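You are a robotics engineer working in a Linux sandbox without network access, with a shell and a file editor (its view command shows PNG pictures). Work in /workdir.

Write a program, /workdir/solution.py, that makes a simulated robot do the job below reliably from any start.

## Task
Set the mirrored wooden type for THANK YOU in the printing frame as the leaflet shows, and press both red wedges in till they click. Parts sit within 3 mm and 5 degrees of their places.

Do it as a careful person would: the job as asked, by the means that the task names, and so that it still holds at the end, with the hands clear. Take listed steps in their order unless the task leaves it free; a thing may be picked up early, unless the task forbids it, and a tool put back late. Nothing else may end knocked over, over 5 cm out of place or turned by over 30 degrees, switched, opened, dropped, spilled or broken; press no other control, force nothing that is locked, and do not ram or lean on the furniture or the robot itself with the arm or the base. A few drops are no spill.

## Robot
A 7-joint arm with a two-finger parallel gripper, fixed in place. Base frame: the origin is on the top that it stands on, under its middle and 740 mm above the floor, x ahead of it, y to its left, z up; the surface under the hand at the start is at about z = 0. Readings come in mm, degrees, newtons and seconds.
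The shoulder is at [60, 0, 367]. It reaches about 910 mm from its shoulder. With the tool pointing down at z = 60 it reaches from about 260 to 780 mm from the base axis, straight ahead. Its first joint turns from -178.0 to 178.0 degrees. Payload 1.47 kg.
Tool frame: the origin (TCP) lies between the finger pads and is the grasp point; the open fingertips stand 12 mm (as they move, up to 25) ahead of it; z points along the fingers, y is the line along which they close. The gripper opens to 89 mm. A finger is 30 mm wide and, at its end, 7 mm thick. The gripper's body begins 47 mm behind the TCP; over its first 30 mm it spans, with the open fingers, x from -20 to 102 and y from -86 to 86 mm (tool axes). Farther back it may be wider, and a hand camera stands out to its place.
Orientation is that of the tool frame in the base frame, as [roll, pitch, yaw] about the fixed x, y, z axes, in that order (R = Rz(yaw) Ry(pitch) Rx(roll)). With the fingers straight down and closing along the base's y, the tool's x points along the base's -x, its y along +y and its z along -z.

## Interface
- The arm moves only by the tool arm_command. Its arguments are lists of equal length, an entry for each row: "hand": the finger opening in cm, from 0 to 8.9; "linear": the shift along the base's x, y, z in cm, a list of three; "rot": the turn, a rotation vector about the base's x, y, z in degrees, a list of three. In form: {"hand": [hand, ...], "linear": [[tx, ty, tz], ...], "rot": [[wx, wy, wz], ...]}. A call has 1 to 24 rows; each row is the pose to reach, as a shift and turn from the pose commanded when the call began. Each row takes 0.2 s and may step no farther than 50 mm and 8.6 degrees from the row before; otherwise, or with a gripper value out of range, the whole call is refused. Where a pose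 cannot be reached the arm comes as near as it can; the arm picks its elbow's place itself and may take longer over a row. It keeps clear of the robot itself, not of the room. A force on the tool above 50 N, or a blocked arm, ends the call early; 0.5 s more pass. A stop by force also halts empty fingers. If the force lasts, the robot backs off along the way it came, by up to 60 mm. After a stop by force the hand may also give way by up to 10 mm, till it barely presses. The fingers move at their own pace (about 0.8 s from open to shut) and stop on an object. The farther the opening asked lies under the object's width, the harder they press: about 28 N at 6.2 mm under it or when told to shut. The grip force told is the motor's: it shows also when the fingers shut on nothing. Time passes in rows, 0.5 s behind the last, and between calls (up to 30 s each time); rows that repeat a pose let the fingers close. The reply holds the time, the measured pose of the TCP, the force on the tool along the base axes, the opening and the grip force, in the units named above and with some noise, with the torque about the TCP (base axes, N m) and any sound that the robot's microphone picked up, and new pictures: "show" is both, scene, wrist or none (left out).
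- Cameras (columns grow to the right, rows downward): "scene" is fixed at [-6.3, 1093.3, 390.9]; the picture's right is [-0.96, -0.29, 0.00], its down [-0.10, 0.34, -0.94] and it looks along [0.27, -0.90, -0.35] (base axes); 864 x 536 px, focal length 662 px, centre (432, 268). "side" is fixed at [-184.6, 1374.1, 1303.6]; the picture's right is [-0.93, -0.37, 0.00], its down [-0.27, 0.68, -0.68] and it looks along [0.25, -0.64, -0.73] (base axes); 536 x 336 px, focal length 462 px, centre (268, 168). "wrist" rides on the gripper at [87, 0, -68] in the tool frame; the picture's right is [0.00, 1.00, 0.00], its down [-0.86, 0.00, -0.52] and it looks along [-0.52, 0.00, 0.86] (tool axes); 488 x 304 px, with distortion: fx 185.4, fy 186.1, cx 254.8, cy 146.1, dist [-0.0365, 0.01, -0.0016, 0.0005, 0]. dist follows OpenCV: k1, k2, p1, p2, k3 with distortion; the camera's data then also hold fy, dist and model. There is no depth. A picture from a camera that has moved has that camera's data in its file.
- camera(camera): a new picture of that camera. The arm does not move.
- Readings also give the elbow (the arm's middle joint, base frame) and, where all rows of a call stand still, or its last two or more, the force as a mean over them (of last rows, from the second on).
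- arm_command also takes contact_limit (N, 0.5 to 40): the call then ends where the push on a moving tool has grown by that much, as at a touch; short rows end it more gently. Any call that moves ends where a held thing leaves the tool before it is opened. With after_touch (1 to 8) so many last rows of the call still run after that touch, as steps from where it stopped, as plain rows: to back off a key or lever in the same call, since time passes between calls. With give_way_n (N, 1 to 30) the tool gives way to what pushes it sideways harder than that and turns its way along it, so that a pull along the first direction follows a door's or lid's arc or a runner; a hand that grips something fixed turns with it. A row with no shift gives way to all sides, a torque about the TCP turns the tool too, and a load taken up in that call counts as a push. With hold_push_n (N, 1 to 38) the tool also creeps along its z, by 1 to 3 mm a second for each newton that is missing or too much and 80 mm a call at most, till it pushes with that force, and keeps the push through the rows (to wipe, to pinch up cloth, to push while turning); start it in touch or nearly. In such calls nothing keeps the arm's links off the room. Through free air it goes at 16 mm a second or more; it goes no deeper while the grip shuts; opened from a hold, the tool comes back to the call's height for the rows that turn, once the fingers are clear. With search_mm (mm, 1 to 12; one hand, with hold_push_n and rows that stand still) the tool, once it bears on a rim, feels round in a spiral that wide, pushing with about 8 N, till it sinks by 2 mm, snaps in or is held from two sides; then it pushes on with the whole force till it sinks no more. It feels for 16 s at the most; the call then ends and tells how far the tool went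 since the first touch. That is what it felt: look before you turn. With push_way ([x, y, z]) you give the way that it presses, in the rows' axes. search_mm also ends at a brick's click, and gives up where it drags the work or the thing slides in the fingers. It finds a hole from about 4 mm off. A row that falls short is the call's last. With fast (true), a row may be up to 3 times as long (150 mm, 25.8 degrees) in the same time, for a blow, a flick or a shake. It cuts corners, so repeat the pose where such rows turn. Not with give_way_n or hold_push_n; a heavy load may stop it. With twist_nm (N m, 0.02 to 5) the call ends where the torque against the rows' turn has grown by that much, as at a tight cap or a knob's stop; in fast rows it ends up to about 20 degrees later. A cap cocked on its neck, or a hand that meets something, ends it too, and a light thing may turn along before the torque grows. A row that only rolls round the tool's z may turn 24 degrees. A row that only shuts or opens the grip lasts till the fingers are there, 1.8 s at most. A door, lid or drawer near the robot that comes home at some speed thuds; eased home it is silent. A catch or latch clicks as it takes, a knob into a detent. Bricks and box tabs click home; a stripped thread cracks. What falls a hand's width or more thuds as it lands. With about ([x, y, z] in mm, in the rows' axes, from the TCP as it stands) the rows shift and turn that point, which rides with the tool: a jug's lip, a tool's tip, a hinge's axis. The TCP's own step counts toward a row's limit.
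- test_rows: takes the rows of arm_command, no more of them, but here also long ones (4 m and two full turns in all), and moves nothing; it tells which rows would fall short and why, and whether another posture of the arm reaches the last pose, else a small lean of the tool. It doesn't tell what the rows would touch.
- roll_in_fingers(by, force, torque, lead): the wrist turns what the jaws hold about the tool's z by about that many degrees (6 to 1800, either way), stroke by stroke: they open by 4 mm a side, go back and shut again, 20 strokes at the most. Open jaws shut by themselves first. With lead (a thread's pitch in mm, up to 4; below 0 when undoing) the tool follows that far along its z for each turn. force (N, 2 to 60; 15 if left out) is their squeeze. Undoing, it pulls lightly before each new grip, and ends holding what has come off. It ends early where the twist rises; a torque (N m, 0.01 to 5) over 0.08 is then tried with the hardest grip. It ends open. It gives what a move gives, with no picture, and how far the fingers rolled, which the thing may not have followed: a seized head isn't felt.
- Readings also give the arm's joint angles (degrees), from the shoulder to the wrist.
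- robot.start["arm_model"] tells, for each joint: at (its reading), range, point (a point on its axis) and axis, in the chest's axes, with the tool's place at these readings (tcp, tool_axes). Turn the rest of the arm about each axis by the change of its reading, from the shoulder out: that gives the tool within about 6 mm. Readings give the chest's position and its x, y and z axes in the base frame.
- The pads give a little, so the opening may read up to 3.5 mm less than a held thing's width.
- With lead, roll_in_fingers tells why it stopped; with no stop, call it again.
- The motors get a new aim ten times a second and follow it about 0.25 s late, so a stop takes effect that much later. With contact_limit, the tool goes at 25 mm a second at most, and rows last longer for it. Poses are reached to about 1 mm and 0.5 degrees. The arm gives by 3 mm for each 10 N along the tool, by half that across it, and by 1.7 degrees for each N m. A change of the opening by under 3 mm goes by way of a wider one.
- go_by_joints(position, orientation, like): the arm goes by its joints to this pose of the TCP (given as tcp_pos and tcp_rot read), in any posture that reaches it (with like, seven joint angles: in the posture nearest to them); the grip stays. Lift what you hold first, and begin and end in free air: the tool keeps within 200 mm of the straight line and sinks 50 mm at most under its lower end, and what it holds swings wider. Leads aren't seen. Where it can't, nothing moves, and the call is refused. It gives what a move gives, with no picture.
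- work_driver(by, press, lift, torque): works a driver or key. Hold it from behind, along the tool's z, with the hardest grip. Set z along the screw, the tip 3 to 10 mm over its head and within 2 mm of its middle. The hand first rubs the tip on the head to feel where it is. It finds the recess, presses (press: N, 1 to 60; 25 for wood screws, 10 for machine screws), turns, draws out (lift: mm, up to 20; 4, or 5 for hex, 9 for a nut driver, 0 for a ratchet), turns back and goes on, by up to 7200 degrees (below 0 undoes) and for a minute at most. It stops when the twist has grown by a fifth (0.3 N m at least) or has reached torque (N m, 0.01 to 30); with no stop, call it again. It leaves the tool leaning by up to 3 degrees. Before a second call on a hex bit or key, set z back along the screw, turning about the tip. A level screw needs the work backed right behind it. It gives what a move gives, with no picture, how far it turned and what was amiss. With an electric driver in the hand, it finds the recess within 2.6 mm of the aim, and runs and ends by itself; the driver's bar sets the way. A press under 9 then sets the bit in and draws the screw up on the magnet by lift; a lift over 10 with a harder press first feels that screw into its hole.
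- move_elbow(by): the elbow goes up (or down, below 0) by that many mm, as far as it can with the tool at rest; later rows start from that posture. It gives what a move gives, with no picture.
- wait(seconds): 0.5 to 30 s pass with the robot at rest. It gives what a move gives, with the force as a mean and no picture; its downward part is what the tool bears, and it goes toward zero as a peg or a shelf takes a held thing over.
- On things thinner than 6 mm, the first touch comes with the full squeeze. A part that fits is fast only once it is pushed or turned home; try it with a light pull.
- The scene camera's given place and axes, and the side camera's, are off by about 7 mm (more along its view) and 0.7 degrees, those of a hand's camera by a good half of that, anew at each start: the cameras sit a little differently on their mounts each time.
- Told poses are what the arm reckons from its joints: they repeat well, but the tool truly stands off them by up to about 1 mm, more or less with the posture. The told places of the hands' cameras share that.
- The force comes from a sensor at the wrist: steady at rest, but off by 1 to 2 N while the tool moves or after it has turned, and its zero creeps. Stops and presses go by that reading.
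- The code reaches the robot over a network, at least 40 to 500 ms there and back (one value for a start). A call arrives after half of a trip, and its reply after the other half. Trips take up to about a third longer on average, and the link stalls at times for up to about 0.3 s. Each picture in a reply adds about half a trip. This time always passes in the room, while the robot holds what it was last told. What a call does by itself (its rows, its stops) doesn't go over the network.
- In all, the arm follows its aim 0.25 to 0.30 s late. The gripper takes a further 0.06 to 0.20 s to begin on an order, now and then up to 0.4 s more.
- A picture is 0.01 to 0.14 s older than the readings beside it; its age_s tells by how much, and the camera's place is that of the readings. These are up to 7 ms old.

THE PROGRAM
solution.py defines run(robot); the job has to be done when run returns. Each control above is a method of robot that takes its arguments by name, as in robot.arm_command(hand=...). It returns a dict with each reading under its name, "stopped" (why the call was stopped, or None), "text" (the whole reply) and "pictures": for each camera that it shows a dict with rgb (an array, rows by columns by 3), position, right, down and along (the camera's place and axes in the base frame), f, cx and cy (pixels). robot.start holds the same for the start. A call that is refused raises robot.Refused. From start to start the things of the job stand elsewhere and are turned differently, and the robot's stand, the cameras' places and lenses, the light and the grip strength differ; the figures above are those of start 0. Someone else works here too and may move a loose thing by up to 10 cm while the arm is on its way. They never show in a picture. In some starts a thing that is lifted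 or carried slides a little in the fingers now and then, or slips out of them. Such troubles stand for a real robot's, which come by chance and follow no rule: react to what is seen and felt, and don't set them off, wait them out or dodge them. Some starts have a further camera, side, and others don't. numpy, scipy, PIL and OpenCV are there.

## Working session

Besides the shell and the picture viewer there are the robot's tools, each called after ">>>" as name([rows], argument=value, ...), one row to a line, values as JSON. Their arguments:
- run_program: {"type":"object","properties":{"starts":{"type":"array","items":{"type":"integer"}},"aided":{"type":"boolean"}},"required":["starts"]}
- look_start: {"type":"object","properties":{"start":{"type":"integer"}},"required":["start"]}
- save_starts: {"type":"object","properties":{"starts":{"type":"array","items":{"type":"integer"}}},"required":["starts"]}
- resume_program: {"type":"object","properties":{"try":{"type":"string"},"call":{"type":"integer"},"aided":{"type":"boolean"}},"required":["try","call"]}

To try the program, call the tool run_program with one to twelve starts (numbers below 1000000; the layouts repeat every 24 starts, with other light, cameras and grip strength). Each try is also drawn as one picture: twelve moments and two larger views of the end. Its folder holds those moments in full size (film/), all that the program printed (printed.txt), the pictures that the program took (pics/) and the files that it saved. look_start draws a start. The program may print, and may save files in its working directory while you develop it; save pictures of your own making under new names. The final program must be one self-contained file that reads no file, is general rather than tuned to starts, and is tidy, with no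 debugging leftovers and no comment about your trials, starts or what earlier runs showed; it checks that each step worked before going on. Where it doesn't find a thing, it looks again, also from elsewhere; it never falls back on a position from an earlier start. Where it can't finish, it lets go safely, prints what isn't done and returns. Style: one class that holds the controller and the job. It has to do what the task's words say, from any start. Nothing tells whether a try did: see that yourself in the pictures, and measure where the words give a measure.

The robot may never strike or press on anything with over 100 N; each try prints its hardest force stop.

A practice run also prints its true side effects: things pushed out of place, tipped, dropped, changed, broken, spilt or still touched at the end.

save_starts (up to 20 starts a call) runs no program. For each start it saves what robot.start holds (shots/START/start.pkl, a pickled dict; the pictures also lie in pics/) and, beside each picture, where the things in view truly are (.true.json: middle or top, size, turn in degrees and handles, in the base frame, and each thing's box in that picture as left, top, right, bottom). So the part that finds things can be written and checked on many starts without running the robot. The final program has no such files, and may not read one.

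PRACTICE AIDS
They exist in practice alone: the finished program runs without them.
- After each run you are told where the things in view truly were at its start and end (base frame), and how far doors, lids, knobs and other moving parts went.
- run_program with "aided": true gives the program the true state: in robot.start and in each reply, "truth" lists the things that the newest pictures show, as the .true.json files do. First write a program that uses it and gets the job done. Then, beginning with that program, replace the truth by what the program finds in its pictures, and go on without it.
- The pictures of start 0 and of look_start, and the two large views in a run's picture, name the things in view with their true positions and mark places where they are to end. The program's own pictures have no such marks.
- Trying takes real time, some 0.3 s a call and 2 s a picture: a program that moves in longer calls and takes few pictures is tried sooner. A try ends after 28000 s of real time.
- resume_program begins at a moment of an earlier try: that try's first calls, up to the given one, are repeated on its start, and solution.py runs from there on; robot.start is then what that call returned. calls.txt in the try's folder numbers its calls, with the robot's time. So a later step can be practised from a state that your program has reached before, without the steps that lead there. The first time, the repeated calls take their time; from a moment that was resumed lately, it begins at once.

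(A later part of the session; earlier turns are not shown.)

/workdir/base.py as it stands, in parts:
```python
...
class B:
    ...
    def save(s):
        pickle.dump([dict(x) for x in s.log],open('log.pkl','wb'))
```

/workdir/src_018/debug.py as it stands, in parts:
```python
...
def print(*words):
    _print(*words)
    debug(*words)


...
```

```bash
cd /workdir && cat lg.sh; ./lg.sh 20 110 170 | head -150; ls runs/020_start110 runs/020_start110/film
```

```text
#!/bin/bash
# lg.sh run start : compact log
grep -v -E '\] +(frame|stock|seat room|depth|sits|home|mount)|heard: snap' runs/$(printf %03d $1)_start$2/$([ -f runs/$(printf %03d $1)_start$2/log.txt ] && echo log.txt || echo printed.txt) | sed -E 's/; torque:.*joint angles/ J/; s/; elbow: \[[^]]*\]//; s/; joints allow.*chest axes: \[\[[^;]*\]\]//; s/ +/ /g' | cut -c1-${3:-260}
[0] survey [224. 376.] -133.00 0.5981234 [432. 240.] -135.00 0.66977084
[22] calibrated [229.3 378.3] -135.00 0.98 [-1. 2.7 6.4] [-0.8 0.2 0.1]
[22] sheet [456.3 258.3] -135.86 0.73
[36] pick T [140. 565.1 11.5] -14.08 tilt 0.00 0.96 open 56.00 twist -83.69 z [ 0. 0. -100.] stage False
[48] grip [-1.1 0. 0.9] [-0. 1.1 -0. ] 0.87 (0, 0, 0)
[61] pick H [ 69.8 500.1 11.5] 171.94 tilt 0.00 0.96 open 56.00 twist 96.77 z [ 0. 0. -100.] stage False
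[70] grip [-2.8 -0.5 1.6] [0. 0.7 0.3] 0.78 (0, 0, 0)
[81] search A [530.1 475.9 12. ] 4 5 8
[88] pick A [540. 480.4 11.5] 135.63 tilt 0.00 0.94 open 56.00 twist 89.31 z [ 0. 0. -100.] stage False
[99] grip [-2.6 -0. 2.2] [ 0. 0. -0.1] 0.70 (0, 0, 0)
[118] pick N [168.9 126.7 11.5] 133.34 tilt 0.00 0.95 open 61.00 twist -161.12 z [-30.1 -16.2 -94. ] stage [0. 0. 1.]
[126] put down [ 66.2 413.8 0.3] twist -151.25 z [-17.5 -29.4 -94. ] tilt 0.00
[133] down 17.85 [0.3 0.4 0.4]
[137] search N [ 71.8 424.1 87.5] 5 3 8
[139] search N [159.8 386.7 12. ] 5 3 8
[155] examined N [158.1 389.5 12. ] views 23 4 -> [144.5 384.1 27.2] up [ 6.9 6.9 -99.5] yaw 106.06 q 0.36 1
[175] examined N [168.1 412. 12. ] views 27 4 -> [193. 403.1 23.7] up [ -1.3 29.9 -95.4] yaw -163.11 q 0.49 2
[186] pick N [193. 403.1 23.7] -163.11 tilt 162.58 0.49 open 51.00 twist -39.20 z [ 10.7 -23.6 -96.6] stage [0. 1. 0.]
[192] N: a finger met something on the way down.
[192] search N [183.3 394.7 12. ] 12 3 8
[211] examined N [184.8 396.8 12. ] views 34 4 -> [193.2 403.5 24. ] up [ -4.6 -29.4 -95.5] yaw 37.35 q 0.43 3
[232] examined N [170.5 365.6 12. ] views 38 4 -> [193.5 401.7 22.3] up [-12.7 15.8 -97.9] yaw -155.17 q 0.39 4
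[232] search N [170.7 358.8 12. ] 12 3 8
[253] examined N [182.2 399.3 12. ] views 43 4 -> [193.3 403.6 24.2] up [ -4.3 -29.7 -95.4] yaw 36.33 q 0.46 5
[268] pick N [193.3 403.6 24.2] 36.33 tilt 162.55 0.46 open 61.00 twist -38.43 z [ 5.1 -25.7 -96.5] stage [-0. -1. -0.]
[273] N: a finger met something on the way down.
[275] search N [183.6 394.5 12. ] 13 3 8
[293] examined N [184.3 396.9 12. ] views 50 4 -> [193.5 403.4 23.8] up [ -3.5 -28.5 -95.8] yaw 33.52 q 0.45 6
[308] pick N [193.5 403.4 23.8] 33.52 tilt 163.28 0.45 open 61.00 twist -37.83 z [ 5.5 -25.5 -96.5] stage [-0. -1. -0.]
[313] N: a finger met something on the way down.
[314] search N [183.7 394.6 12. ] 13 3 8
[333] examined N [184.4 396.7 12. ] views 57 4 -> [193.3 403.3 23.8] up [ 4.6 29.6 -95.4] yaw -143.24 q 0.46 7
[333] straighten [114.4, 15.8, -45.6, 149.6, 31.3, 22.3, 103.1]
[345] -> [64.6, -12.0, 1.2, 122.6, 0.3, 69.5, 125.6]
[354] pick N [193.3 403.3 23.8] -143.24 tilt 162.58 0.46 open 61.00 twist -37.75 z [ 4.5 -25.9 -96.5] stage [0. 1. 0.]
[359] N: a finger met something on the way down.
[360] search N [183.7 394.2 12. ] 13 3 8
[379] examined N [184.2 396.6 12. ] views 64 4 -> [193.6 403.2 23.6] up [ -4. -29.5 -95.5] yaw 34.64 q 0.45 8
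[393] pick N [193.6 403.2 23.6] 34.64 tilt 162.67 0.45 open 61.00 twist -37.82 z [ 5.1 -25.7 -96.5] stage [-0. -1. -0.]
[399] N: a finger met something on the way down.
[399] Traceback (most recent call last):
 File "solution.py", line 298, in run
 self.fill(slot)
 ~~~~~~~~~^^^^^^
 File "solution.py", line 330, in fill
 raise Setback(f"{slot.kind} could not be set")
<run_path>.Setback: N could not be set

[399] Not done: N could not be set. Still to set: N, K, Y, O, U, D, wedge, wedge.
[401] cpu 95.11 views 65
runs/020_start110:
calls.txt
exam1.pkl
exam2.pkl
exam3.pkl
exam4.pkl
exam5.pkl
exam6.pkl
exam7.pkl
exam8.pkl
film
film.png
log.txt
pics
printed.txt
solution.py
state.pkl

runs/020_start110/film:
00_0s.png
01_28s.png
02_48s.png
03_70s.png
04_88s.png
05_116s.png
06_139s.png
07_182s.png
08_219s.png
09_275s.png
10_329s.png
11_401s.png
```

View /workdir/runs/020_start110/film.png

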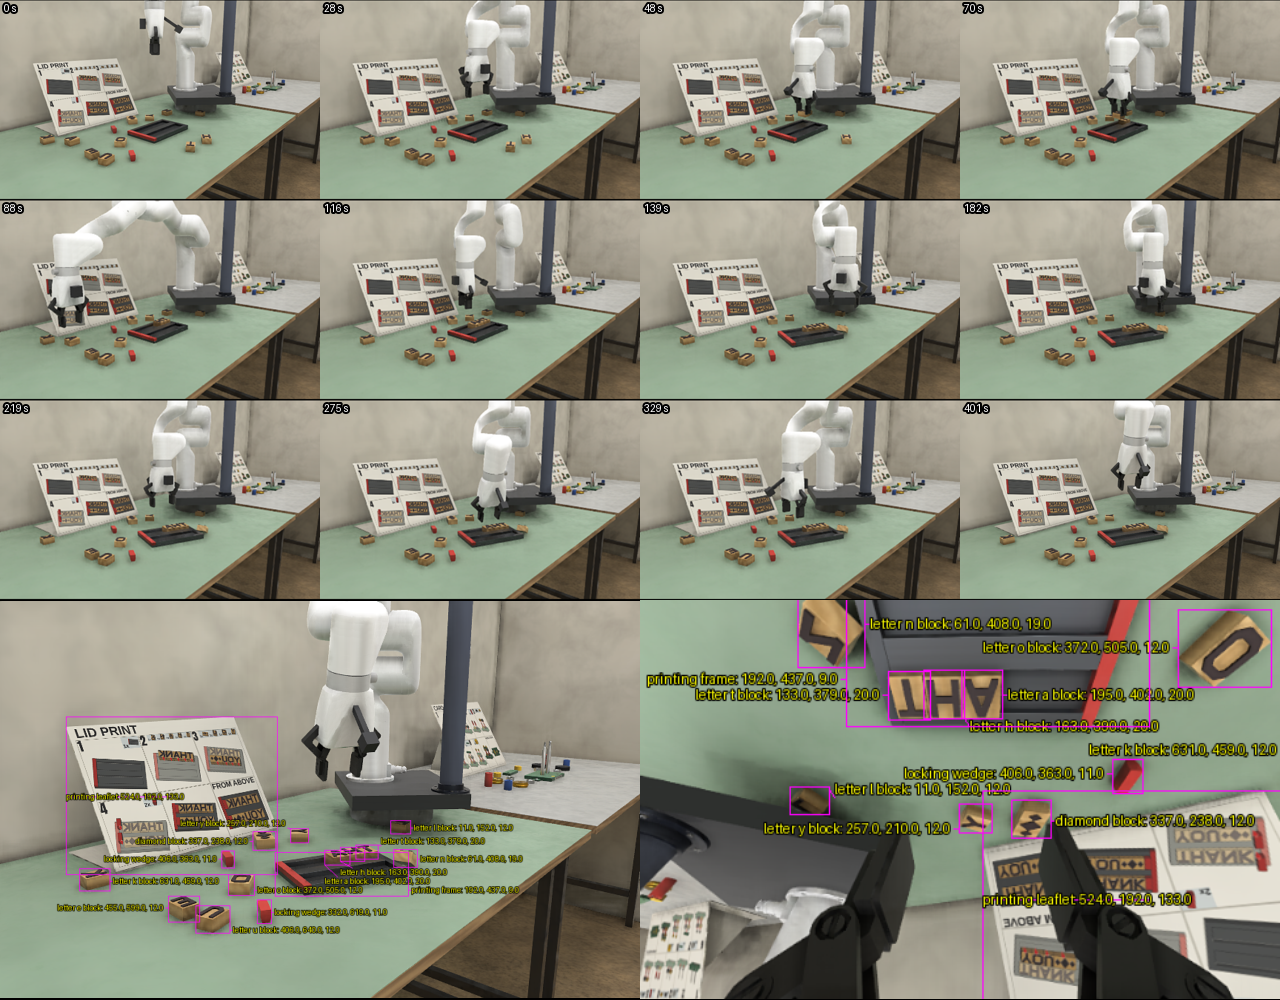

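```bash
cd /workdir && sed -n 1,200p runs/020_start110/log.txt | awk -F'[][]' '$2>=95 && $2<=139' | cut -c1-260; sed -n 98,140p runs/020_start110/calls.txt | cut -c1-200; ls runs/020_start110/pics | head -80 | tr '\n' ' '
```

```text
[99]   grip [-2.6 -0.   2.2] [ 0.   0.  -0.1] 0.70 (0, 0, 0)
[99]   frame [ 0.7 -0.  -0.3] 0.01 0.97
[99]   seat room 0.30 aside 0
[104]   depth 5.67 [ 0.   0.4 -0.6]
[107]   home [-2.1 -0.1  2.3] [2.2 1.2 3.6] 
[110]   frame [-0.3  0.2 -0. ] 0.03 0.97
[110]   sits A [-0.4 -0.3] 0.26 0.95
[118]   stock N(169,127,0.95) Y(258,211,0.91) 9 leads [(84, 724), (604, 447), (435, 632)]
[118] pick N [168.9 126.7  11.5] 133.34 tilt 0.00 0.95 open 61.00 twist -161.12 z [-30.1 -16.2 -94. ] stage [0. 0. 1.]
[126] put down [ 66.2 413.8   0.3] twist -151.25 z [-17.5 -29.4 -94. ] tilt 0.00
[133]   down 17.85 [0.3 0.4 0.4]
[137]   stock  8 leads [(167, 389), (-96, 575), (71, 424), (435, 632), (604, 447), (84, 724)]
[137] search N [ 71.8 424.1  87.5] 5 3 8
[139]   stock  8 leads [(104, 782), (159, 386), (84, 724), (604, 447), (435, 632), (-96, 575)]
[139] search N [159.8 386.7  12. ] 5 3 8
98 167.0 s camera
99 171.0 s arm_command
100 171.1 s camera
101 174.7 s arm_command
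102 174.8 s camera
103 181.9 s test_rows
104 182.0 s test_rows
105 186.5 s arm_command
106 186.6 s camera
107 187.6 s test_rows
108 187.7 s test_rows
109 188.7 s arm_command
110 191.5 s arm_command
111 192.5 s arm_command
112 192.6 s camera
113 194.2 s arm_command
114 194.3 s camera
115 198.7 s arm_command
116 198.8 s camera
117 202.6 s arm_command
118 202.7 s camera
119 206.9 s arm_command
120 207.0 s camera
121 211.2 s arm_command
122 211.3 s camera
123 219.3 s arm_command
124 219.3 s camera
125 223.5 s arm_command
126 223.6 s camera
127 227.7 s arm_command
128 227.9 s camera
129 231.8 s arm_command
130 231.9 s camera
131 239.1 s arm_command
132 239.2 s camera
133 240.9 s arm_command
134 240.9 s camera
135 244.7 s arm_command
136 244.7 s camera
137 248.7 s arm_command
138 248.8 s camera
139 253.0 s arm_command
140 253.0 s camera
000_scene.json 000_scene.png 000_side.json 000_side.png 000_wrist.json 000_wrist.png 003_wrist.json 003_wrist.png 005_wrist.json 005_wrist.png 008_wrist.json 008_wrist.png 010_wrist.json 010_wrist.png 013_wrist.json 013_wrist.png 019_wrist.json 019_wrist.png 028_wrist.json 028_wrist.png 036_wrist.json 036_wrist.png 040_wrist.json 040_wrist.png 049_wrist.json 049_wrist.png 058_wrist.json 058_wrist.png 060_wrist.json 060_wrist.png 064_wrist.json 064_wrist.png 072_wrist.json 072_wrist.png 081_wrist.json 081_wrist.png 087_wrist.json 087_wrist.png 102_wrist.json 102_wrist.png 105_wrist.json 105_wrist.png 107_wrist.json 107_wrist.png 109_wrist.json 109_wrist.png 112_wrist.json 112_wrist.png 114_wrist.json 114_wrist.png 117_wrist.json 117_wrist.png 119_wrist.json 119_wrist.png 122_wrist.json 122_wrist.png 124_wrist.json 124_wrist.png 126_wrist.json 126_wrist.png 131_wrist.json 131_wrist.png 138_wrist.json 138_wrist.png 140_wrist.json 140_wrist.png 142_wrist.json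 142_wrist.png 145_wrist.json 145_wrist.png 147_wrist.json 147_wrist.png 149_wrist.json 149_wrist.png 152_wrist.json 152_wrist.png 154_wrist.json 154_wrist.png 156_wrist.json 156_wrist.png 
```

```bash
cd /workdir && sed -n 68,92p runs/020_start110/calls.txt | cut -c1-200; python3 -c "
from PIL import Image
d='runs/020_start110/'
ims=[Image.open(d+'film/05_116s.png'),Image.open(d+'film/06_139s.png')]
print(ims[0].size)
import glob
ws=[Image.open(f) for f in sorted(glob.glob(d+'pics/0[6-9]*_wrist.png'))]
print(sorted(glob.glob(d+'pics/0[6-9]*_wrist.png')))
W=Image.new('RGB',(1728,536+304*2))
W.paste(ims[0],(0,0));W.paste(ims[1],(864,0))
for i,w in enumerate(ws[:6]): W.paste(w,((i%3)*500,536+304*(i//3)))
W.save('v/a.png')
"; cat runs/020_start110/printed.txt | head -30
```

```text
68 118.0 s arm_command
69 118.1 s camera
70 118.7 s test_rows
71 118.9 s test_rows
72 119.9 s arm_command
73 122.8 s arm_command
74 124.4 s arm_command
75 125.6 s arm_command
76 130.3 s arm_command
77 131.3 s arm_command
78 133.1 s arm_command
79 134.6 s arm_command
80 136.0 s arm_command
81 137.0 s arm_command
82 137.1 s camera
83 138.7 s arm_command
84 138.8 s camera
85 140.7 s arm_command
86 140.8 s camera
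87 142.5 s arm_command
88 142.6 s camera
89 146.6 s arm_command
90 146.7 s camera
91 150.5 s arm_command
92 150.6 s camera
(640, 400)
['runs/020_start110/pics/060_wrist.png', 'runs/020_start110/pics/064_wrist.png', 'runs/020_start110/pics/072_wrist.png', 'runs/020_start110/pics/081_wrist.png', 'runs/020_start110/pics/087_wrist.png']
N: a finger met something on the way down.
N: a finger met something on the way down.
N: a finger met something on the way down.
N: a finger met something on the way down.
N: a finger met something on the way down.
Not done: N could not be set. Still to set: N, K, Y, O, U, D, wedge, wedge.
```

View /workdir/v/a.png

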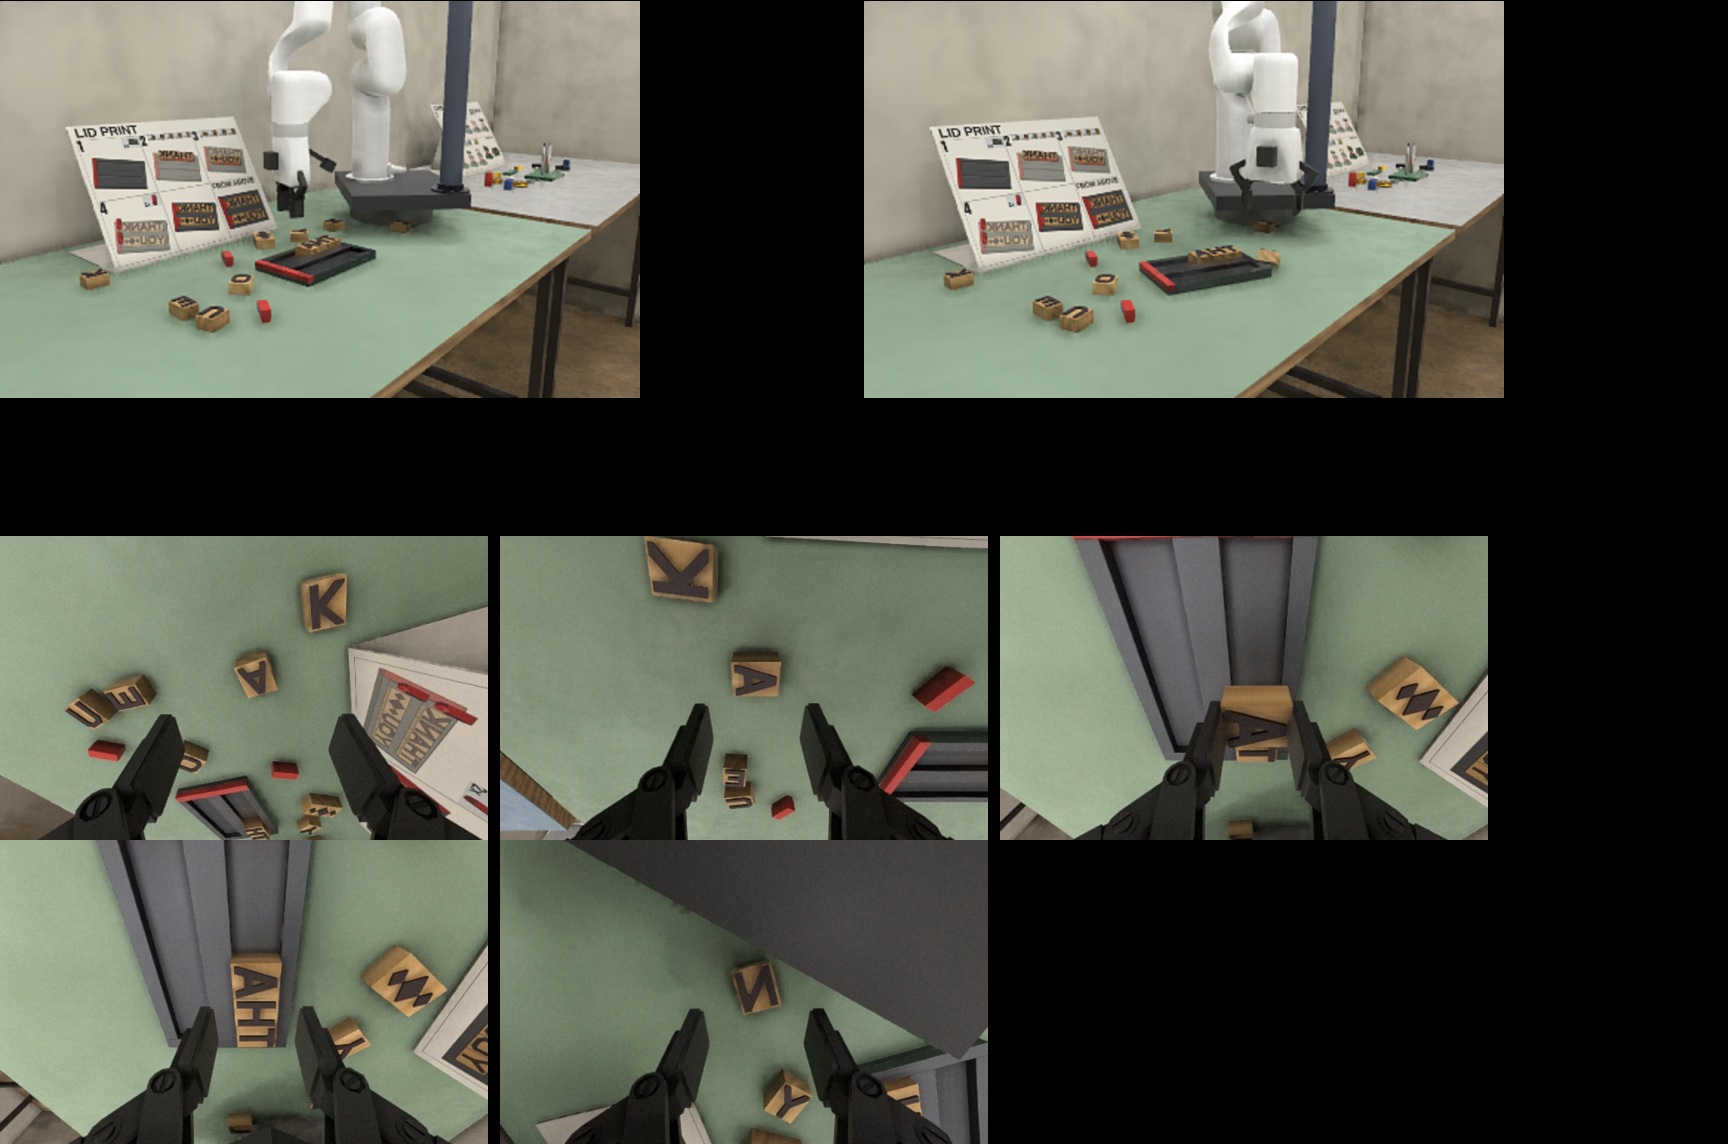

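```bash
cd /workdir && cat build.sh src/debug.py src/tail.py; cat tplan.py | head -60
```

```text
#!/bin/bash
# build.sh [final]
cd /workdir
if [ "$1" = final ]; then
  cat src/head.py src/job.py src/plan.py src/move.py src/see.py src/tail.py | grep -v 'debug(' | grep -v 'self.reply = reply' > solution.py
else
  cat src/head.py src/job.py src/plan.py src/move.py src/see.py src/debug.py > solution.py
fi
python3 -m py_compile solution.py && wc -l solution.py


import time, pickle, traceback
np.set_printoptions(suppress=True, precision=1, linewidth=250)
_T = []


def debug(*words):
    _print(f"[{_T[0].reply['t']:.0f}]" if _T and hasattr(_T[0], 'reply') else '', *[f'{w:.2f}' if isinstance(w, float) else w for w in words], file=_LOG, flush=True)


_print, _LOG = print, open('log.txt', 'w')


def print(*words):
    _print(*words)
    debug(*words)


_K = []


def keep(job, kind, views, point):
    _K.append(0)
    slim = [dict(vars(v), signal={k: s.astype(np.float16) for k, s in v.signal.items()}) for v in views]
    pickle.dump(dict(kind=kind, views=slim, point=point, mount=job.mount, frame=job.frame, sheet=job.sheet, wall=job.wall,
                     filled=[s.filled for s in job.slots], loose=[(p.kind, p.pose) for p in job.loose]), open(f'exam{len(_K)}.pkl', 'wb'))
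    return len(_K)


def run(robot):
    job = Typesetter(robot)
    _T.append(job)
    t0 = time.process_time()
    try:
        job.run()
    except Exception:
        print(traceback.format_exc())
    debug('cpu', time.process_time() - t0, 'views', len(job.views))
    pickle.dump(dict(mount=job.mount, frame=job.frame, sheet=job.sheet, tools=[(v.tool, v.opening, v.told) for v in job.views]), open('state.pkl', 'wb'))


def run(robot):
    Typesetter(robot).run()
from tv import *
import sys
Fake.test_rows=lambda s,**k: dict(text='every row is in reach')
def kind_of(n):
    if 'wedge' in n: return WEDGE
    if 'diamond' in n: return 'D'
    if n.startswith('letter'): return n.split()[1].upper()
def setup(s):
    d=pickle.load(open(f'/workdir/shots/{s}/start.pkl','rb'))
    T=truth(s); ws=list(views(d).values()); v.mount=np.eye(4)
    fr=[t for t in T if 'frame' in t['name']]
    v.frame=v.sheet=v.wall=None
    sheet,sc=v.find_on_table(ws,SHEET_STENCIL,0)
    if not fr: return None
    fr=fr[0]; frame=flat(*fr['centre'][:2],0,fr['yaw'])
    if s==7: sheet=flat(482,341,0,-87.8)
    v.place_furniture(frame,sheet)
    v.loose=[Record(kind=kind_of(t['name']),pose=flat(*t['centre'][:2],0,t['yaw']),match=1,range=100,examined=False) for t in T if kind_of(t['name'])]
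    v.slots=v.make_slots(); v.held=None
    v.aim=v.tool=downward(*frame[:2,3],200,polar(frame[:3,3])[1])
    v.is_bare=lambda point: v.in_work_area(point) and not any(box_distance(point + (0, 0, 10), where, box) < 55 for where, box in v.obstacles())
    return sc
if __name__=='__main__':
  for s in map(int,sys.argv[1:]):
    sc=setup(s)
    if sc is None: print(s,'no frame'); continue
    out=[]
    for slot in v.slots:
        c=[p for p in v.loose if p.kind==slot.kind]
        if not c: out.append(slot.kind+'?'); slot.filled=True; continue
        p=c[0]; t=time.process_time(); slot.short=v.shortfall(slot)
        if slot.short: out.append(f'short{slot.short}')
        plan=v.plan_setting(p,slot)
        if plan is None:
            plan=v.plan_staging(p,slot)
            if plan is None: out.append(f'{slot.kind}:NONE{p.pose[:2,3]}')
            else:
                stood=plan.put@plan.grip
                out.append(f'{slot.kind}:stage z{plan.pick[:3,2]} tw{twist_of(plan.pick):.0f} w{plan.width} {p.pose[:2,3]}->{stood[:2,3].round()} tilt{tilt_of(stood):.0f} ({time.process_time()-t:.1f}s)')
        else: out.append(f'{slot.kind[0]}')
        v.loose.remove(p); slot.filled=True
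        for o in v.slots:
            if o.y==slot.y: o.short=min(o.short,slot.short)
    print(s,f'{sc:.2f}',' '.join(out),flush=True)
```

```bash
cd /workdir && cat src/see.py
```

```text
    # ------------------------------------------------------------------ pictures

    def read_picture(self, picture, on_hand):
        """Balances a picture's colours on the green table and sorts its pixels by colour."""
        rgb = picture["rgb"].astype(np.float32)
        soft = cv2.blur(rgb, (5, 5))[::2, ::2].reshape(-1, 3)
        r, g, b = soft.T
        table = (g > r) & (g - (r + b) / 2 > 0.06 * g) & (g > 45)
        if table.sum() > 300:
            self.tint = np.median(soft[table], axis=0)
        rgb *= (CLOTH_RGB / self.tint).astype(np.float32)
        r, g, b = np.moveaxis(cv2.GaussianBlur(rgb, (0, 0), 0.6), 2, 0)
        total = r + g + b + 25
        warm, rosy, leafy = (r - b) / total, (r - g) / total, (2 * g - r - b) / total
        red = (rosy > 0.21) & (leafy < -0.12)
        glaring = picture["rgb"][..., 0] > 245
        wood = np.where(glaring, warm > 0.06, (warm > 0.115) & (rosy > 0.02)) & ~red & (leafy > -0.1)
        cloth = (leafy > 0.055) & (rosy < -0.015) & (total > 135) & ~wood
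        plain = ~(red | wood | cloth)
        axes = np.stack([picture["right"], picture["down"], picture["along"]], 1)
        u, _, vt = np.linalg.svd(axes)
        told = pose(picture["position"])
        told[:3, :3] = u @ vt
        view = Record(
            told=told, on_hand=on_hand, tool=self.tool, shape=r.shape,
            focal=np.array([picture["f"], picture.get("fy", picture["f"])]),
            centre=np.array([picture["cx"], picture["cy"]]),
            dist=np.array(picture.get("dist", np.zeros(5)), float), opening=self.width,
            colour=dict(red=red, wood=wood, cloth=cloth, forme=plain | wood, paper=plain & (total > 330)),
            # Each of these steps up by about one or more on entering what it names.
            signal=dict(wood=5 * np.clip(warm, 0, 0.25) * ~red, red=(r - 1.7 * g + 0.8 * b) / 55,
                        light=1.3 * np.log(g + b + 15),
                        ink=-r / cv2.dilate(r, np.ones((9, 9))).clip(30) * 1.6,
                        off_cloth=-np.clip(2 * g - r - b, 0, 70) / 40))
        view.hidden = self.hand_mask(view)
        return view

    def camera(self, view):
        return view.told @ self.mount if view.on_hand else view.told

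    def project(self, view, points):
        """Pixels of points in the base frame; those behind the camera land far outside."""
        local = apply(inv(self.camera(view)), points)
        depth = np.maximum(local[..., 2], 0.25 * norm(local[..., :2], axis=-1) + 1e-6)
        x, y = local[..., 0] / depth, local[..., 1] / depth
        k1, k2, p1, p2, k3 = view.dist
        rr = x * x + y * y
        near = np.minimum(rr, 3.5)
        gain = 1 + near * (k1 + near * (k2 + near * k3))
        return view.centre + view.focal * np.stack(
            [x * gain + 2 * p1 * x * y + p2 * (rr + 2 * x * x),
             y * gain + p1 * (rr + 2 * y * y) + 2 * p2 * x * y], -1)

    def on_level(self, view, pixel, z):
        """The point at height z that a pixel shows, or None above the horizon."""
        (fx, fy), (cx, cy) = view.focal, view.centre
        lens = np.array([[fx, 0, cx], [0, fy, cy], [0, 0, 1]])
        x, y = cv2.undistortPoints(np.array([[pixel]], float), lens, view.dist).ravel()
        camera = self.camera(view)
        ray = camera[:3, :3] @ (x, y, 1)
        return camera[:3, 3] + ray * (z - camera[2, 3]) / ray[2] if ray[2] < -0.15 else None

    @staticmethod
    def sample(image, pixels, outside=0.0):
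        grid = pixels.astype(np.float32).reshape(-1, pixels.shape[-2], 2)
        values = cv2.remap(image.astype(np.float32, copy=False), grid, None, cv2.INTER_LINEAR,
                           borderValue=outside)
        return values.reshape(pixels.shape[:-1])

    def cover(self, view, solids, grow=0):
        """The pixels that convex solids, given by their corners, take up."""
        mask = np.zeros(view.shape, np.uint8)
        for points in solids:
            pairs = (points[:, None] + points[None]).reshape(-1, 3) / 2
            hull = cv2.convexHull((self.project(view, pairs) * 16).astype(np.int32))
            cv2.fillConvexPoly(mask, hull, 1, shift=4)
        return cv2.dilate(mask, np.ones((2 * grow + 1,) * 2, np.uint8)).astype(bool)

    def without(self, view, pieces):
        """A picture with these pieces, given as kind and pose, blanked out."""
        solids = [apply(where, solid_of(kind)) for kind, where in pieces]
        return Record(**{**vars(view), "hidden": view.hidden | self.cover(view, solids, 2)})

    def hand_mask(self, view):
        boxes = finger_boxes(view.opening) + HAND_BOXES[:1 if view.on_hand else None]
        return self.cover(view, [apply(view.tool, corners(box)) for box in boxes], 2)

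    def off_table_mask(self, view):
        """Pixels that show the hand, the robot's stand or the leaflet."""
        solids = [corners(PLATE), corners(COLUMN)]
        if self.sheet is not None:
            solids.append(apply(self.sheet_face(), corners(
                ((-SHEET_HALF, 0, 3), (SHEET_HALF, 1, SHEET_LENGTH)))))
        camera = inv(self.camera(view))
        in_front = [points for points in solids if apply(camera, points)[:, 2].max() > 0]
        mask = view.hidden.copy()
        for points in in_front:
            between = (points[:, None] * 0.75 + points[None] * 0.25).reshape(-1, 3)
            cloud = np.concatenate([between, (points[:, None] + points[None]).reshape(-1, 3) / 2])
            cloud = cloud[apply(camera, cloud)[:, 2] > 5]
            if len(cloud) > 2:
                patch = np.zeros(view.shape, np.uint8)
                cv2.fillConvexPoly(patch, cv2.convexHull(self.project(view, cloud).astype(np.int32)), 1)
                mask |= patch.astype(bool) & ~view.colour["cloth"]
        return mask

    # ------------------------------------------------------------------ fitting outlines

    @staticmethod
    def prism(outline, low, high, signal, spacing, axes=(0, 1, 2)):
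        """Points along a prism's edges, as rows: place, direction, the normals of both faces."""
        ring = np.array([(*corner, 0.0) for corner in outline])
        up, edges = np.array([0.0, 0.0, 1.0]), []
        ways = np.roll(ring, -1, 0) - ring
        sides = np.cross(ways / norm(ways, axis=1)[:, None], up)
        for i, (a, way, side) in enumerate(zip(ring, ways, sides)):
            edges += [(a + high * up, way, side, up), (a + low * up, way, side, -up),
                      (a + low * up, (high - low) * up, side, sides[i - 1])]
        rows = []
        for start, way, first, second in edges:
            length = norm(way)
            if length > 4:
                for step in np.linspace(1.5, length - 1.5, max(2, round(length / spacing))):
                    rows.append((start + way * step / length, way / length, first, second))
        return signal, np.array(rows)[..., axes]

    def make_shapes(self):
        def rectangle(x0, x1, y):
            return [(x0, -y), (x1, -y), (x1, y), (x0, y)]

        shapes = {WEDGE: [self.prism(WEDGE_PROFILE, -19.5, 19.5, signal, 2, (0, 2, 1))
                          for signal in ("red", "light")]}
        for kind, outlines in GLYPHS.items():
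            x, y, top = SIZE[kind]
            shapes[kind] = [self.prism(rectangle(-x / 2, x / 2, y / 2), 0, SHOULDER_Z, "wood", 3)]
            ink = [self.prism(outline, SHOULDER_Z, top, "ink", 2)[1] for outline in outlines]
            shapes[kind].append(("ink", np.concatenate(ink)))
        _, body = self.prism(rectangle(-FRAME_X, FRAME_X, FRAME_Y), 0, WALL_TOP, "off_cloth", 4)
        _, bar = self.prism(rectangle(-FRAME_X, -ROW_END, FRAME_Y), FLOOR, WALL_TOP, "red", 4)
        shapes["frame"] = [("off_cloth", body[(body[:, 0, 0] > -ROW_END) & (body[:, 0, 2] == WALL_TOP)]),
                           ("red", bar[(bar[:, 0, 0] < -ROW_END - 1) | (bar[:, 0, 2] == WALL_TOP)])]
        _, sheet = self.prism(rectangle(-SHEET_HALF, SHEET_HALF, 1), 0, SHEET_LENGTH, "off_cloth", 8)
        shapes["sheet"] = [("off_cloth", apply(pose(turn=(-SHEET_LEAN, 0, 0)), sheet))]
        return shapes

    def trace(self, view, kind, where, reach):
        """Looks for a thing's outline within reach pixels of where it should be.

        Returns the outline points found, their pixels and normals, and how many were in view.
        """
        eye = apply(inv(where), self.camera(view)[:3, 3])
        steps = np.arange(-reach - 1, reach + 1.01, 0.5)
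        found, expected = [np.zeros((0, 7))], 0
        for signal, edges in self.shapes[kind]:
            at, way, first, second = np.moveaxis(edges, 1, 0)
            sight = (eye - at) / norm(eye - at, axis=1)[:, None]
            facing = np.sort([(first * sight).sum(1), (second * sight).sum(1)], axis=0)
            if signal == "light":  # creases, from a lit upper face to a shaded side
                rise = (second - first) @ where[2, :3]
                used, outward = (facing[0] > 0.3) & (np.abs(rise) > 0.3), (first - second) * rise[:, None]
            else:
                used, outward = (facing[0] <= 0) & (facing[1] > 0), first + second
            at, way, outward = at[used], way[used], outward[used]
            if not len(at) or signal == "ink" and eye[2] < SIZE[kind][2] + 10:
                continue
            pixel, ahead, out = self.project(view, apply(where, [at, at + 0.2 * way, at + 0.2 * outward]))
            normal = (ahead - pixel)[:, ::-1] * (1, -1)
            normal *= (np.sign(((out - pixel) * normal).sum(1)) / (norm(normal, axis=1) + 1e-9))[:, None]
            line = pixel[:, None] + normal[:, None] * steps[:, None]
            inside = ((line > 1) & (line < np.array(view.shape[::-1]) - 2)).all((1, 2))
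            shown = inside & (self.sample(view.hidden, (pixel - 2 * normal)[None])[0] < 0.5)
            profile = self.sample(view.signal[signal], line)
            drop = profile[:, :-4] - profile[:, 4:]
            weight = drop * (1 - 0.4 * (steps[2:-2] / reach) ** 2)
            best = weight.argmax(1)
            near = np.abs(np.arange(drop.shape[1]) - best[:, None]) <= 3
            peak = (drop * near).max(1)
            mass = np.maximum(drop - 0.6 * peak[:, None], 0) * near + 1e-9
            offset = mass @ steps[2:-2] / mass.sum(1)
            good = shown & (peak > 0.22)
            if signal == "off_cloth":
                beyond = pixel + normal * (offset[:, None] + 2.5)
                good &= self.sample(view.signal["off_cloth"], beyond[None])[0] < -0.3
            found.append(np.c_[at, pixel + normal * offset[:, None], normal][good])
            expected += shown.sum()
        return np.concatenate(found), expected

    def fit(self, views, kind, guess, spread, reaches=(5, 2.5, 1.5), slack=0.8):
        """Fits a thing's outline to pictures; returns its pose and the share that is within slack pixels.

        spread is how far it may be from the guess along and about its own axes (0: fixed).
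        With six more values, the hand camera's place on its mount is fitted too.
        """
        spread = np.array(spread, float)
        free, state = spread > 0, np.zeros(len(spread))

        def place(values):
            state[free] = values
            if len(state) > 6:
                self.mount = pose(state[6:9], state[9:])
            return guess @ pose(state[:3], state[3:6])

        def errors(values):
            where = place(values)
            misses = [((self.project(view, apply(where, hit[:, :3])) - hit[:, 3:5]) * hit[:, 5:]).sum(1)
                      for view, (hit, _) in zip(views, traces)]
            return np.concatenate(misses + [values / spread[free]])

        for reach in reaches:
            traces = [self.trace(view, kind, place(state[free]), reach) for view in views]
            if sum(len(hit) for hit, _ in traces) < 12:
                return guess, 0.0
            result = least_squares(errors, state[free], loss="soft_l1" if reach > 3 else "cauchy",
                                   f_scale=0.3 + 0.15 * reach, max_nfev=10)
            state[free] = result.x
        matched = (np.abs(result.fun[:-free.sum()]) < slack).sum()
        return place(result.x), matched / max(sum(count for _, count in traces), 30)

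    # ------------------------------------------------------------------ finding the frame and the leaflet

    def table_maps(self, views, z):
        """For each colour, a plan of the level z: +1 where the pictures show it, -1 where not."""
        cells = np.stack(np.broadcast_arrays(MAP_X[None], MAP_Y[:, None], z), -1)
        maps, total = dict.fromkeys(views[0].colour, 0.0), 0.05
        for view in views:
            pixels = self.project(view, cells)
            hidden = view.hidden | self.cover(view, [corners(PLATE)]) * (not view.on_hand)
            trust = (1 - self.sample(hidden, pixels, 1.0)) * (1.0 if view.on_hand else 0.25)
            total = total + trust
            for name, mask in view.colour.items():
                maps[name] = maps[name] + trust * (2 * self.sample(mask, pixels) - 1)
        return {name: (votes / total).astype(np.float32) for name, votes in maps.items()}

    @staticmethod
    def match_stencil(maps, stencil, yaws):
        """The pose at which a stencil best fits the plans, and how well (at most 1)."""
        half = int(max(np.hypot(max(-x0, x1), max(-y0, y1)) for _, x0, x1, y0, y1, _ in stencil) / CELL)
        span = np.arange(-half, half + 1) * CELL
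        best = (-np.inf, None)
        for yaw in yaws:
            grid = np.stack(np.broadcast_arrays(span[None], span[:, None], 0.0), -1)
            x, y, _ = np.moveaxis(apply(flat(0, 0, 0, -yaw), grid), 2, 0)
            kernels = {}
            for name, x0, x1, y0, y1, weight in stencil:
                area = (x >= x0) & (x < x1) & (y >= y0) & (y < y1)
                kernels[name] = kernels.get(name, 0) + np.float32(weight) * area / area.sum()
            score = sum(cv2.filter2D(maps[name], -1, kernel.astype(np.float32),
                                     borderType=cv2.BORDER_CONSTANT) for name, kernel in kernels.items())
            row, column = np.unravel_index(score.argmax(), score.shape)
            if score[row, column] > best[0]:
                best = (score[row, column], flat(MAP_X[column], MAP_Y[row], 0, yaw))
        return best[1], best[0] / sum(entry[-1] for entry in stencil)

    def find_on_table(self, views, stencil, z, near=None):
        maps = self.table_maps(views, z)
        if near is None:
            near, _ = self.match_stencil(maps, stencil, np.arange(0, 360, 6))
        return self.match_stencil(maps, stencil, yaw_of(near) + np.arange(-5, 6))

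    def sheet_face(self):
        return self.sheet @ pose(turn=(-SHEET_LEAN, 0, 0))

    # ------------------------------------------------------------------ finding pieces

    @staticmethod
    def wood_share(kind, x, y):
        """1 where the point (x, y) of a block's top is bare wood, 0 where it is letter."""
        image = np.ones((400, 400), np.uint8)
        cv2.fillPoly(image, [np.int32(np.array(outline) * 64 + 3200) for outline in GLYPHS[kind]], 0, shift=4)
        grid = np.stack([x, y], -1).astype(np.float32) * 4 + 200
        return cv2.remap(cv2.GaussianBlur(image.astype(np.float32), (0, 0), 3.5), grid, None,
                         cv2.INTER_LINEAR, borderValue=1)

    def make_templates(self):
        """Each letter at each turn, as 2 mm cells: its pattern and the cells that it covers."""
        span = np.arange(-26, 27, 2.0)
        grid = np.stack(np.broadcast_arrays(span[None], span[:, None], 0.0), -1)
        names, patterns, covers = [], [], []
        for kind in GLYPHS:
            for yaw in np.arange(0, 180 if kind in SYMMETRIC else 360, 7.5):
                x, y, _ = np.moveaxis(apply(flat(0, 0, 0, -yaw), grid), 2, 0)
                top = (np.abs(x) < SIZE[kind][0] / 2 - 0.5) & (np.abs(y) < SIZE[kind][1] / 2 - 0.5)
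                pattern = self.wood_share(kind, x, y)
                pattern = (pattern - pattern[top].mean()) * top
                names.append((kind, yaw))
                patterns.append(pattern.ravel() / norm(pattern))
                covers.append(top.ravel())
        return names, np.array(patterns, np.float32).T, np.array(covers, np.float32).T

    def likeness(self, view, kind, where):
        """How well the picture shows this letter at this pose: a correlation, at most 1."""
        width, length, top = SIZE[kind]
        x, y = np.meshgrid(np.arange(1 - width / 2, width / 2), np.arange(1 - length / 2, length / 2))
        pixels = self.project(view, apply(where, np.stack([x, y, 0 * x + top - 1], -1)))
        shown = self.sample(view.hidden, pixels, 1.0) < 0.5
        seen = self.sample(view.signal["wood"] - view.signal["ink"], pixels)[shown]
        if shown.mean() < 0.75 or seen.std() < 0.1:
            return 0.0
        green = self.sample(view.colour["cloth"], pixels)[shown].mean()
        return np.corrcoef(seen, self.wood_share(kind, x, y)[shown])[0, 1] - green

    def find_letters(self, view, ignore):
        """The blocks that stand letter up on the table, outside the pixels to ignore."""
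        eye = self.camera(view)[:3, 3]
        span = np.arange(-1, 1, 1 / min(0.8 * eye[2], 250)) * min(1.6 * eye[2], 500)
        middle = eye + self.camera(view)[:3, 2] * eye[2] * 0.5
        cells = np.stack(np.broadcast_arrays(middle[0] + span[None], middle[1] + span[:, None],
                                             SHOULDER_Z + 1), -1)
        pixels = self.project(view, cells)
        wood = self.sample(view.colour["wood"] & ~ignore, pixels)
        other = self.sample(view.colour["cloth"] | view.colour["red"] | ignore, pixels, 1.0)
        shade = self.sample(view.signal["wood"] - view.signal["ink"], pixels)
        contrast = cv2.blur(shade ** 2, (13, 13)) - cv2.blur(shade, (13, 13)) ** 2
        likely = (cv2.blur(wood, (17, 17)) > 0.2) & (cv2.blur(other, (13, 13)) < 0.06) & (contrast > 0.04)
        rows, columns = np.nonzero(likely[13:-13, 13:-13])
        if not len(rows):
            return []

        def windows(image):
            return np.lib.stride_tricks.sliding_window_view(image, (27, 27))[rows, columns].reshape(len(rows), -1)

        names, patterns, covers = self.templates
        seen = windows(shade)
        count = covers.sum(0)
        scatter = np.maximum(seen ** 2 @ covers - (seen @ covers) ** 2 / count, 1.0)
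        score = seen @ patterns / np.sqrt(scatter) - 1.5 * (windows(other) @ covers) / count
        places, found = cells[rows + 13, columns + 13], []
        while score.max() > 0.5:
            best = np.unravel_index(score.argmax(), score.shape)[0]
            gaps = norm(places - places[best], axis=1)
            local = np.where(gaps[:, None] < 9, score, -1)
            tried = {}
            for index in np.argsort(-local.max(0))[:25]:
                kind, yaw = names[index]
                if kind not in tried and len(tried) < 3 and local[:, index].max() > score.max() - 0.15:
                    guess = flat(*places[local[:, index].argmax()][:2], 0, yaw)
                    where, share = self.fit([view], kind, guess, (3, 3, 0, 0, 0, 6), (2.5, 1.5))
                    match = self.likeness(view, kind, where) if share > 0.55 else 0.0
                    tried[kind] = Record(kind=kind, pose=where, match=match)
            winner = max(tried.values(), key=lambda piece: piece.match)
            if winner.match > 0.72:
                found.append(winner)
            score[gaps < (28 if winner.match > 0.72 else 12)] = -1
        return found

    def blobs(self, view, mask, z):
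        """Patches of a mask that are the size of a piece: their place at height z and pixels."""
        count, labels, stats, centres = cv2.connectedComponentsWithStats(mask.astype(np.uint8))
        eye, found = self.camera(view), []
        for label in range(1, count):
            point = self.on_level(view, centres[label], z) if stats[label, 4] > 12 else None
            if point is not None:
                depth = apply(inv(eye), point)[2]
                area = stats[label, 4] * depth ** 3 / norm(point - eye[:3, 3]) / view.focal.prod()
                if 150 < area < 7000:
                    found.append((point, labels == label))
        return found

    def overlap(self, view, kind, where, patch):
        drawn = self.cover(view, [apply(where, solid_of(kind))]) & ~view.hidden
        return (drawn & patch).sum() / max((drawn | patch).sum(), 1)

    def find_wedges(self, view, ignore):
        found = []
        for point, patch in self.blobs(view, view.colour["red"] & ~ignore, 11):
            guesses = [flat(*point[:2], 0, yaw) for yaw in range(0, 180, 15)]
            guess = max(guesses, key=lambda where: self.overlap(view, WEDGE, where, patch))
            where, share = self.fit([view], WEDGE, guess, (3, 3, 0, 0, 0, 10), (4, 2, 1.5))
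            if share > 0.68 and self.overlap(view, WEDGE, where, patch) > 0.6:
                found.append(Record(kind=WEDGE, pose=where, match=share))
        return found

    # ------------------------------------------------------------------ finding a piece that lies anyhow

    def relief(self, point):
        """A plan round a point, in 1 mm cells, of how high the known things stand."""
        span = np.arange(-120.0, 121.0)
        cells = np.stack(np.broadcast_arrays(point[0] + span[None], point[1] + span[:, None], 0.0), -1)
        heights = np.zeros(cells.shape[:2], np.float32)
        for where, box in self.things_on_table():
            low, high = np.sort(apply(where, box)[:, 2])
            inside = box_distance(cells + (0, 0, (low + high) / 2), where, box) < -1
            heights[inside] = np.maximum(heights[inside], high)
        return heights

    def evidence(self, view, kind, point, heights):
        """What a picture says for or against a piece's body and letter, and above which height it sees."""
        colour = view.colour["red" if kind == WEDGE else "wood"]
        known = self.known_mask(view, kind == WEDGE)
        dark = view.colour["forme"] & ~view.colour["wood"]
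        dull = known | self.cover(view, [apply(self.frame, corners(FRAME_BOX))])
        body, ink = [cv2.GaussianBlur(np.float32(np.where(shown, np.where(alike, 0.2, 1), -1) * ~view.hidden),
                                      (0, 0), 0.8) for shown, alike in ((colour, known), (dark, dull))]
        sight = self.camera(view)[:3, 3] - (*point[:2], 20)
        sight /= norm(sight)
        cells = np.stack(np.meshgrid(*[np.arange(len(heights))] * 2), -1)
        horizon = np.max([self.sample(heights, cells + sight[:2] * step) - sight[2] * step
                          for step in range(0, 45, 3)], axis=0)
        return Record(view=view, body=body, ink=ink, sight=sight, horizon=horizon)

    def find_pose(self, kind, views, point):
        """The pose near a point that best explains pictures from several sides, and how well."""
        heights = self.relief(point)
        clues = [self.evidence(view, kind, point, heights) for view in views]
        points, normals = surface_of(kind)
        inked = np.zeros(len(points), bool)
        if kind != WEDGE:
            inked = (normals[:, 2] > 0) & (self.wood_share(kind, *points.T[:2, None])[0] < 0.5)

        def rate(centres, turns):
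            places = centres[:, None] + points @ turns.transpose(0, 2, 1)
            cells = places[..., :2] - point[:2] + len(heights) // 2
            total, area = -len(clues) * (places[..., 2] < self.sample(heights, cells) - 2).sum(1), 1.0
            for clue in clues:
                pixels = self.project(clue.view, places)
                says = np.where(inked, self.sample(clue.ink, pixels), self.sample(clue.body, pixels))
                weight = np.maximum(clue.sight @ turns @ normals.T, 0) * (
                    places[..., 2] > self.sample(clue.horizon, cells) - 2)
                total, area = total + (weight * says).sum(1), area + weight.sum(1)
            return total, total / area

        span = np.arange(-45, 46, 3.0)
        grid = np.stack(np.meshgrid(point[0] + span, point[1] + span, np.arange(9, 55, 3.0)), -1)
        votes = sum(self.sample(cv2.GaussianBlur(np.maximum(clue.body, 0), (0, 0), 7),
                                self.project(clue.view, grid)) for clue in clues)
        chance = np.random.default_rng(0)
        turns = Rotation.from_quat(chance.normal(size=(2500, 4))).as_matrix()
        centres = grid.reshape(-1, 3)[votes.argmax()] + chance.normal(0, 3, (len(turns), 3))
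        flips = Rotation.create_group("D4")
        # The best guesses each try small changes, and now and then the turns that leave a box much the same.
        for stage, kept in enumerate((100, 80, 60, 40, 40, 30, 20, 20, 10, 10, 5, 5, 5, 5)):
            best = np.argsort(-rate(centres, turns)[0])[:kept]
            steps = 0.82 ** stage * chance.normal(size=(kept, 16, 6)) * (np.arange(16) > 0)[:, None]
            tweaks = Rotation.from_rotvec(0.2 * steps[..., 3:].reshape(-1, 3)).as_matrix().reshape(kept, 16, 3, 3)
            if stage % 3 == 2:
                tweaks[:, -len(flips):], steps[:, -len(flips):] = flips.as_matrix(), 0
            centres, turns = centres[best, None] + 3 * steps[..., :3], turns[best, None] @ tweaks
            chosen = rate(centres.reshape(-1, 3), turns.reshape(-1, 3, 3))[0].reshape(kept, -1).argmax(1)
            centres, turns = centres[range(kept), chosen], turns[range(kept), chosen]
        best = rate(centres, turns)[0].argmax()
        rough, middle = pose(centres[best]), pose((0, 0, SIZE[kind][2] / 2))
        rough[:3, :3] = turns[best]
        # The outline tells apart those ways of lying that fill the pictures alike.
        ways = [(0, angle, 0) for angle in range(0, 360, 20)] if kind == WEDGE else flips.as_rotvec(degrees=True)
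        fits = [self.fit(views, kind, rough @ pose(turn=way) @ inv(middle), (3, 3, 3, 8, 12, 8), (3, 2, 1.5), 0.55)
                for way in ways]
        poses, shares = (np.array(column) for column in zip(*fits))
        qualities = rate((poses @ middle)[:, :3, 3], poses[:, :3, :3])[1]
        self.fits = poses, shares, qualities  # debug(
        scores = shares + 0.5 * qualities
        return poses[scores.argmax()], scores.max()
```

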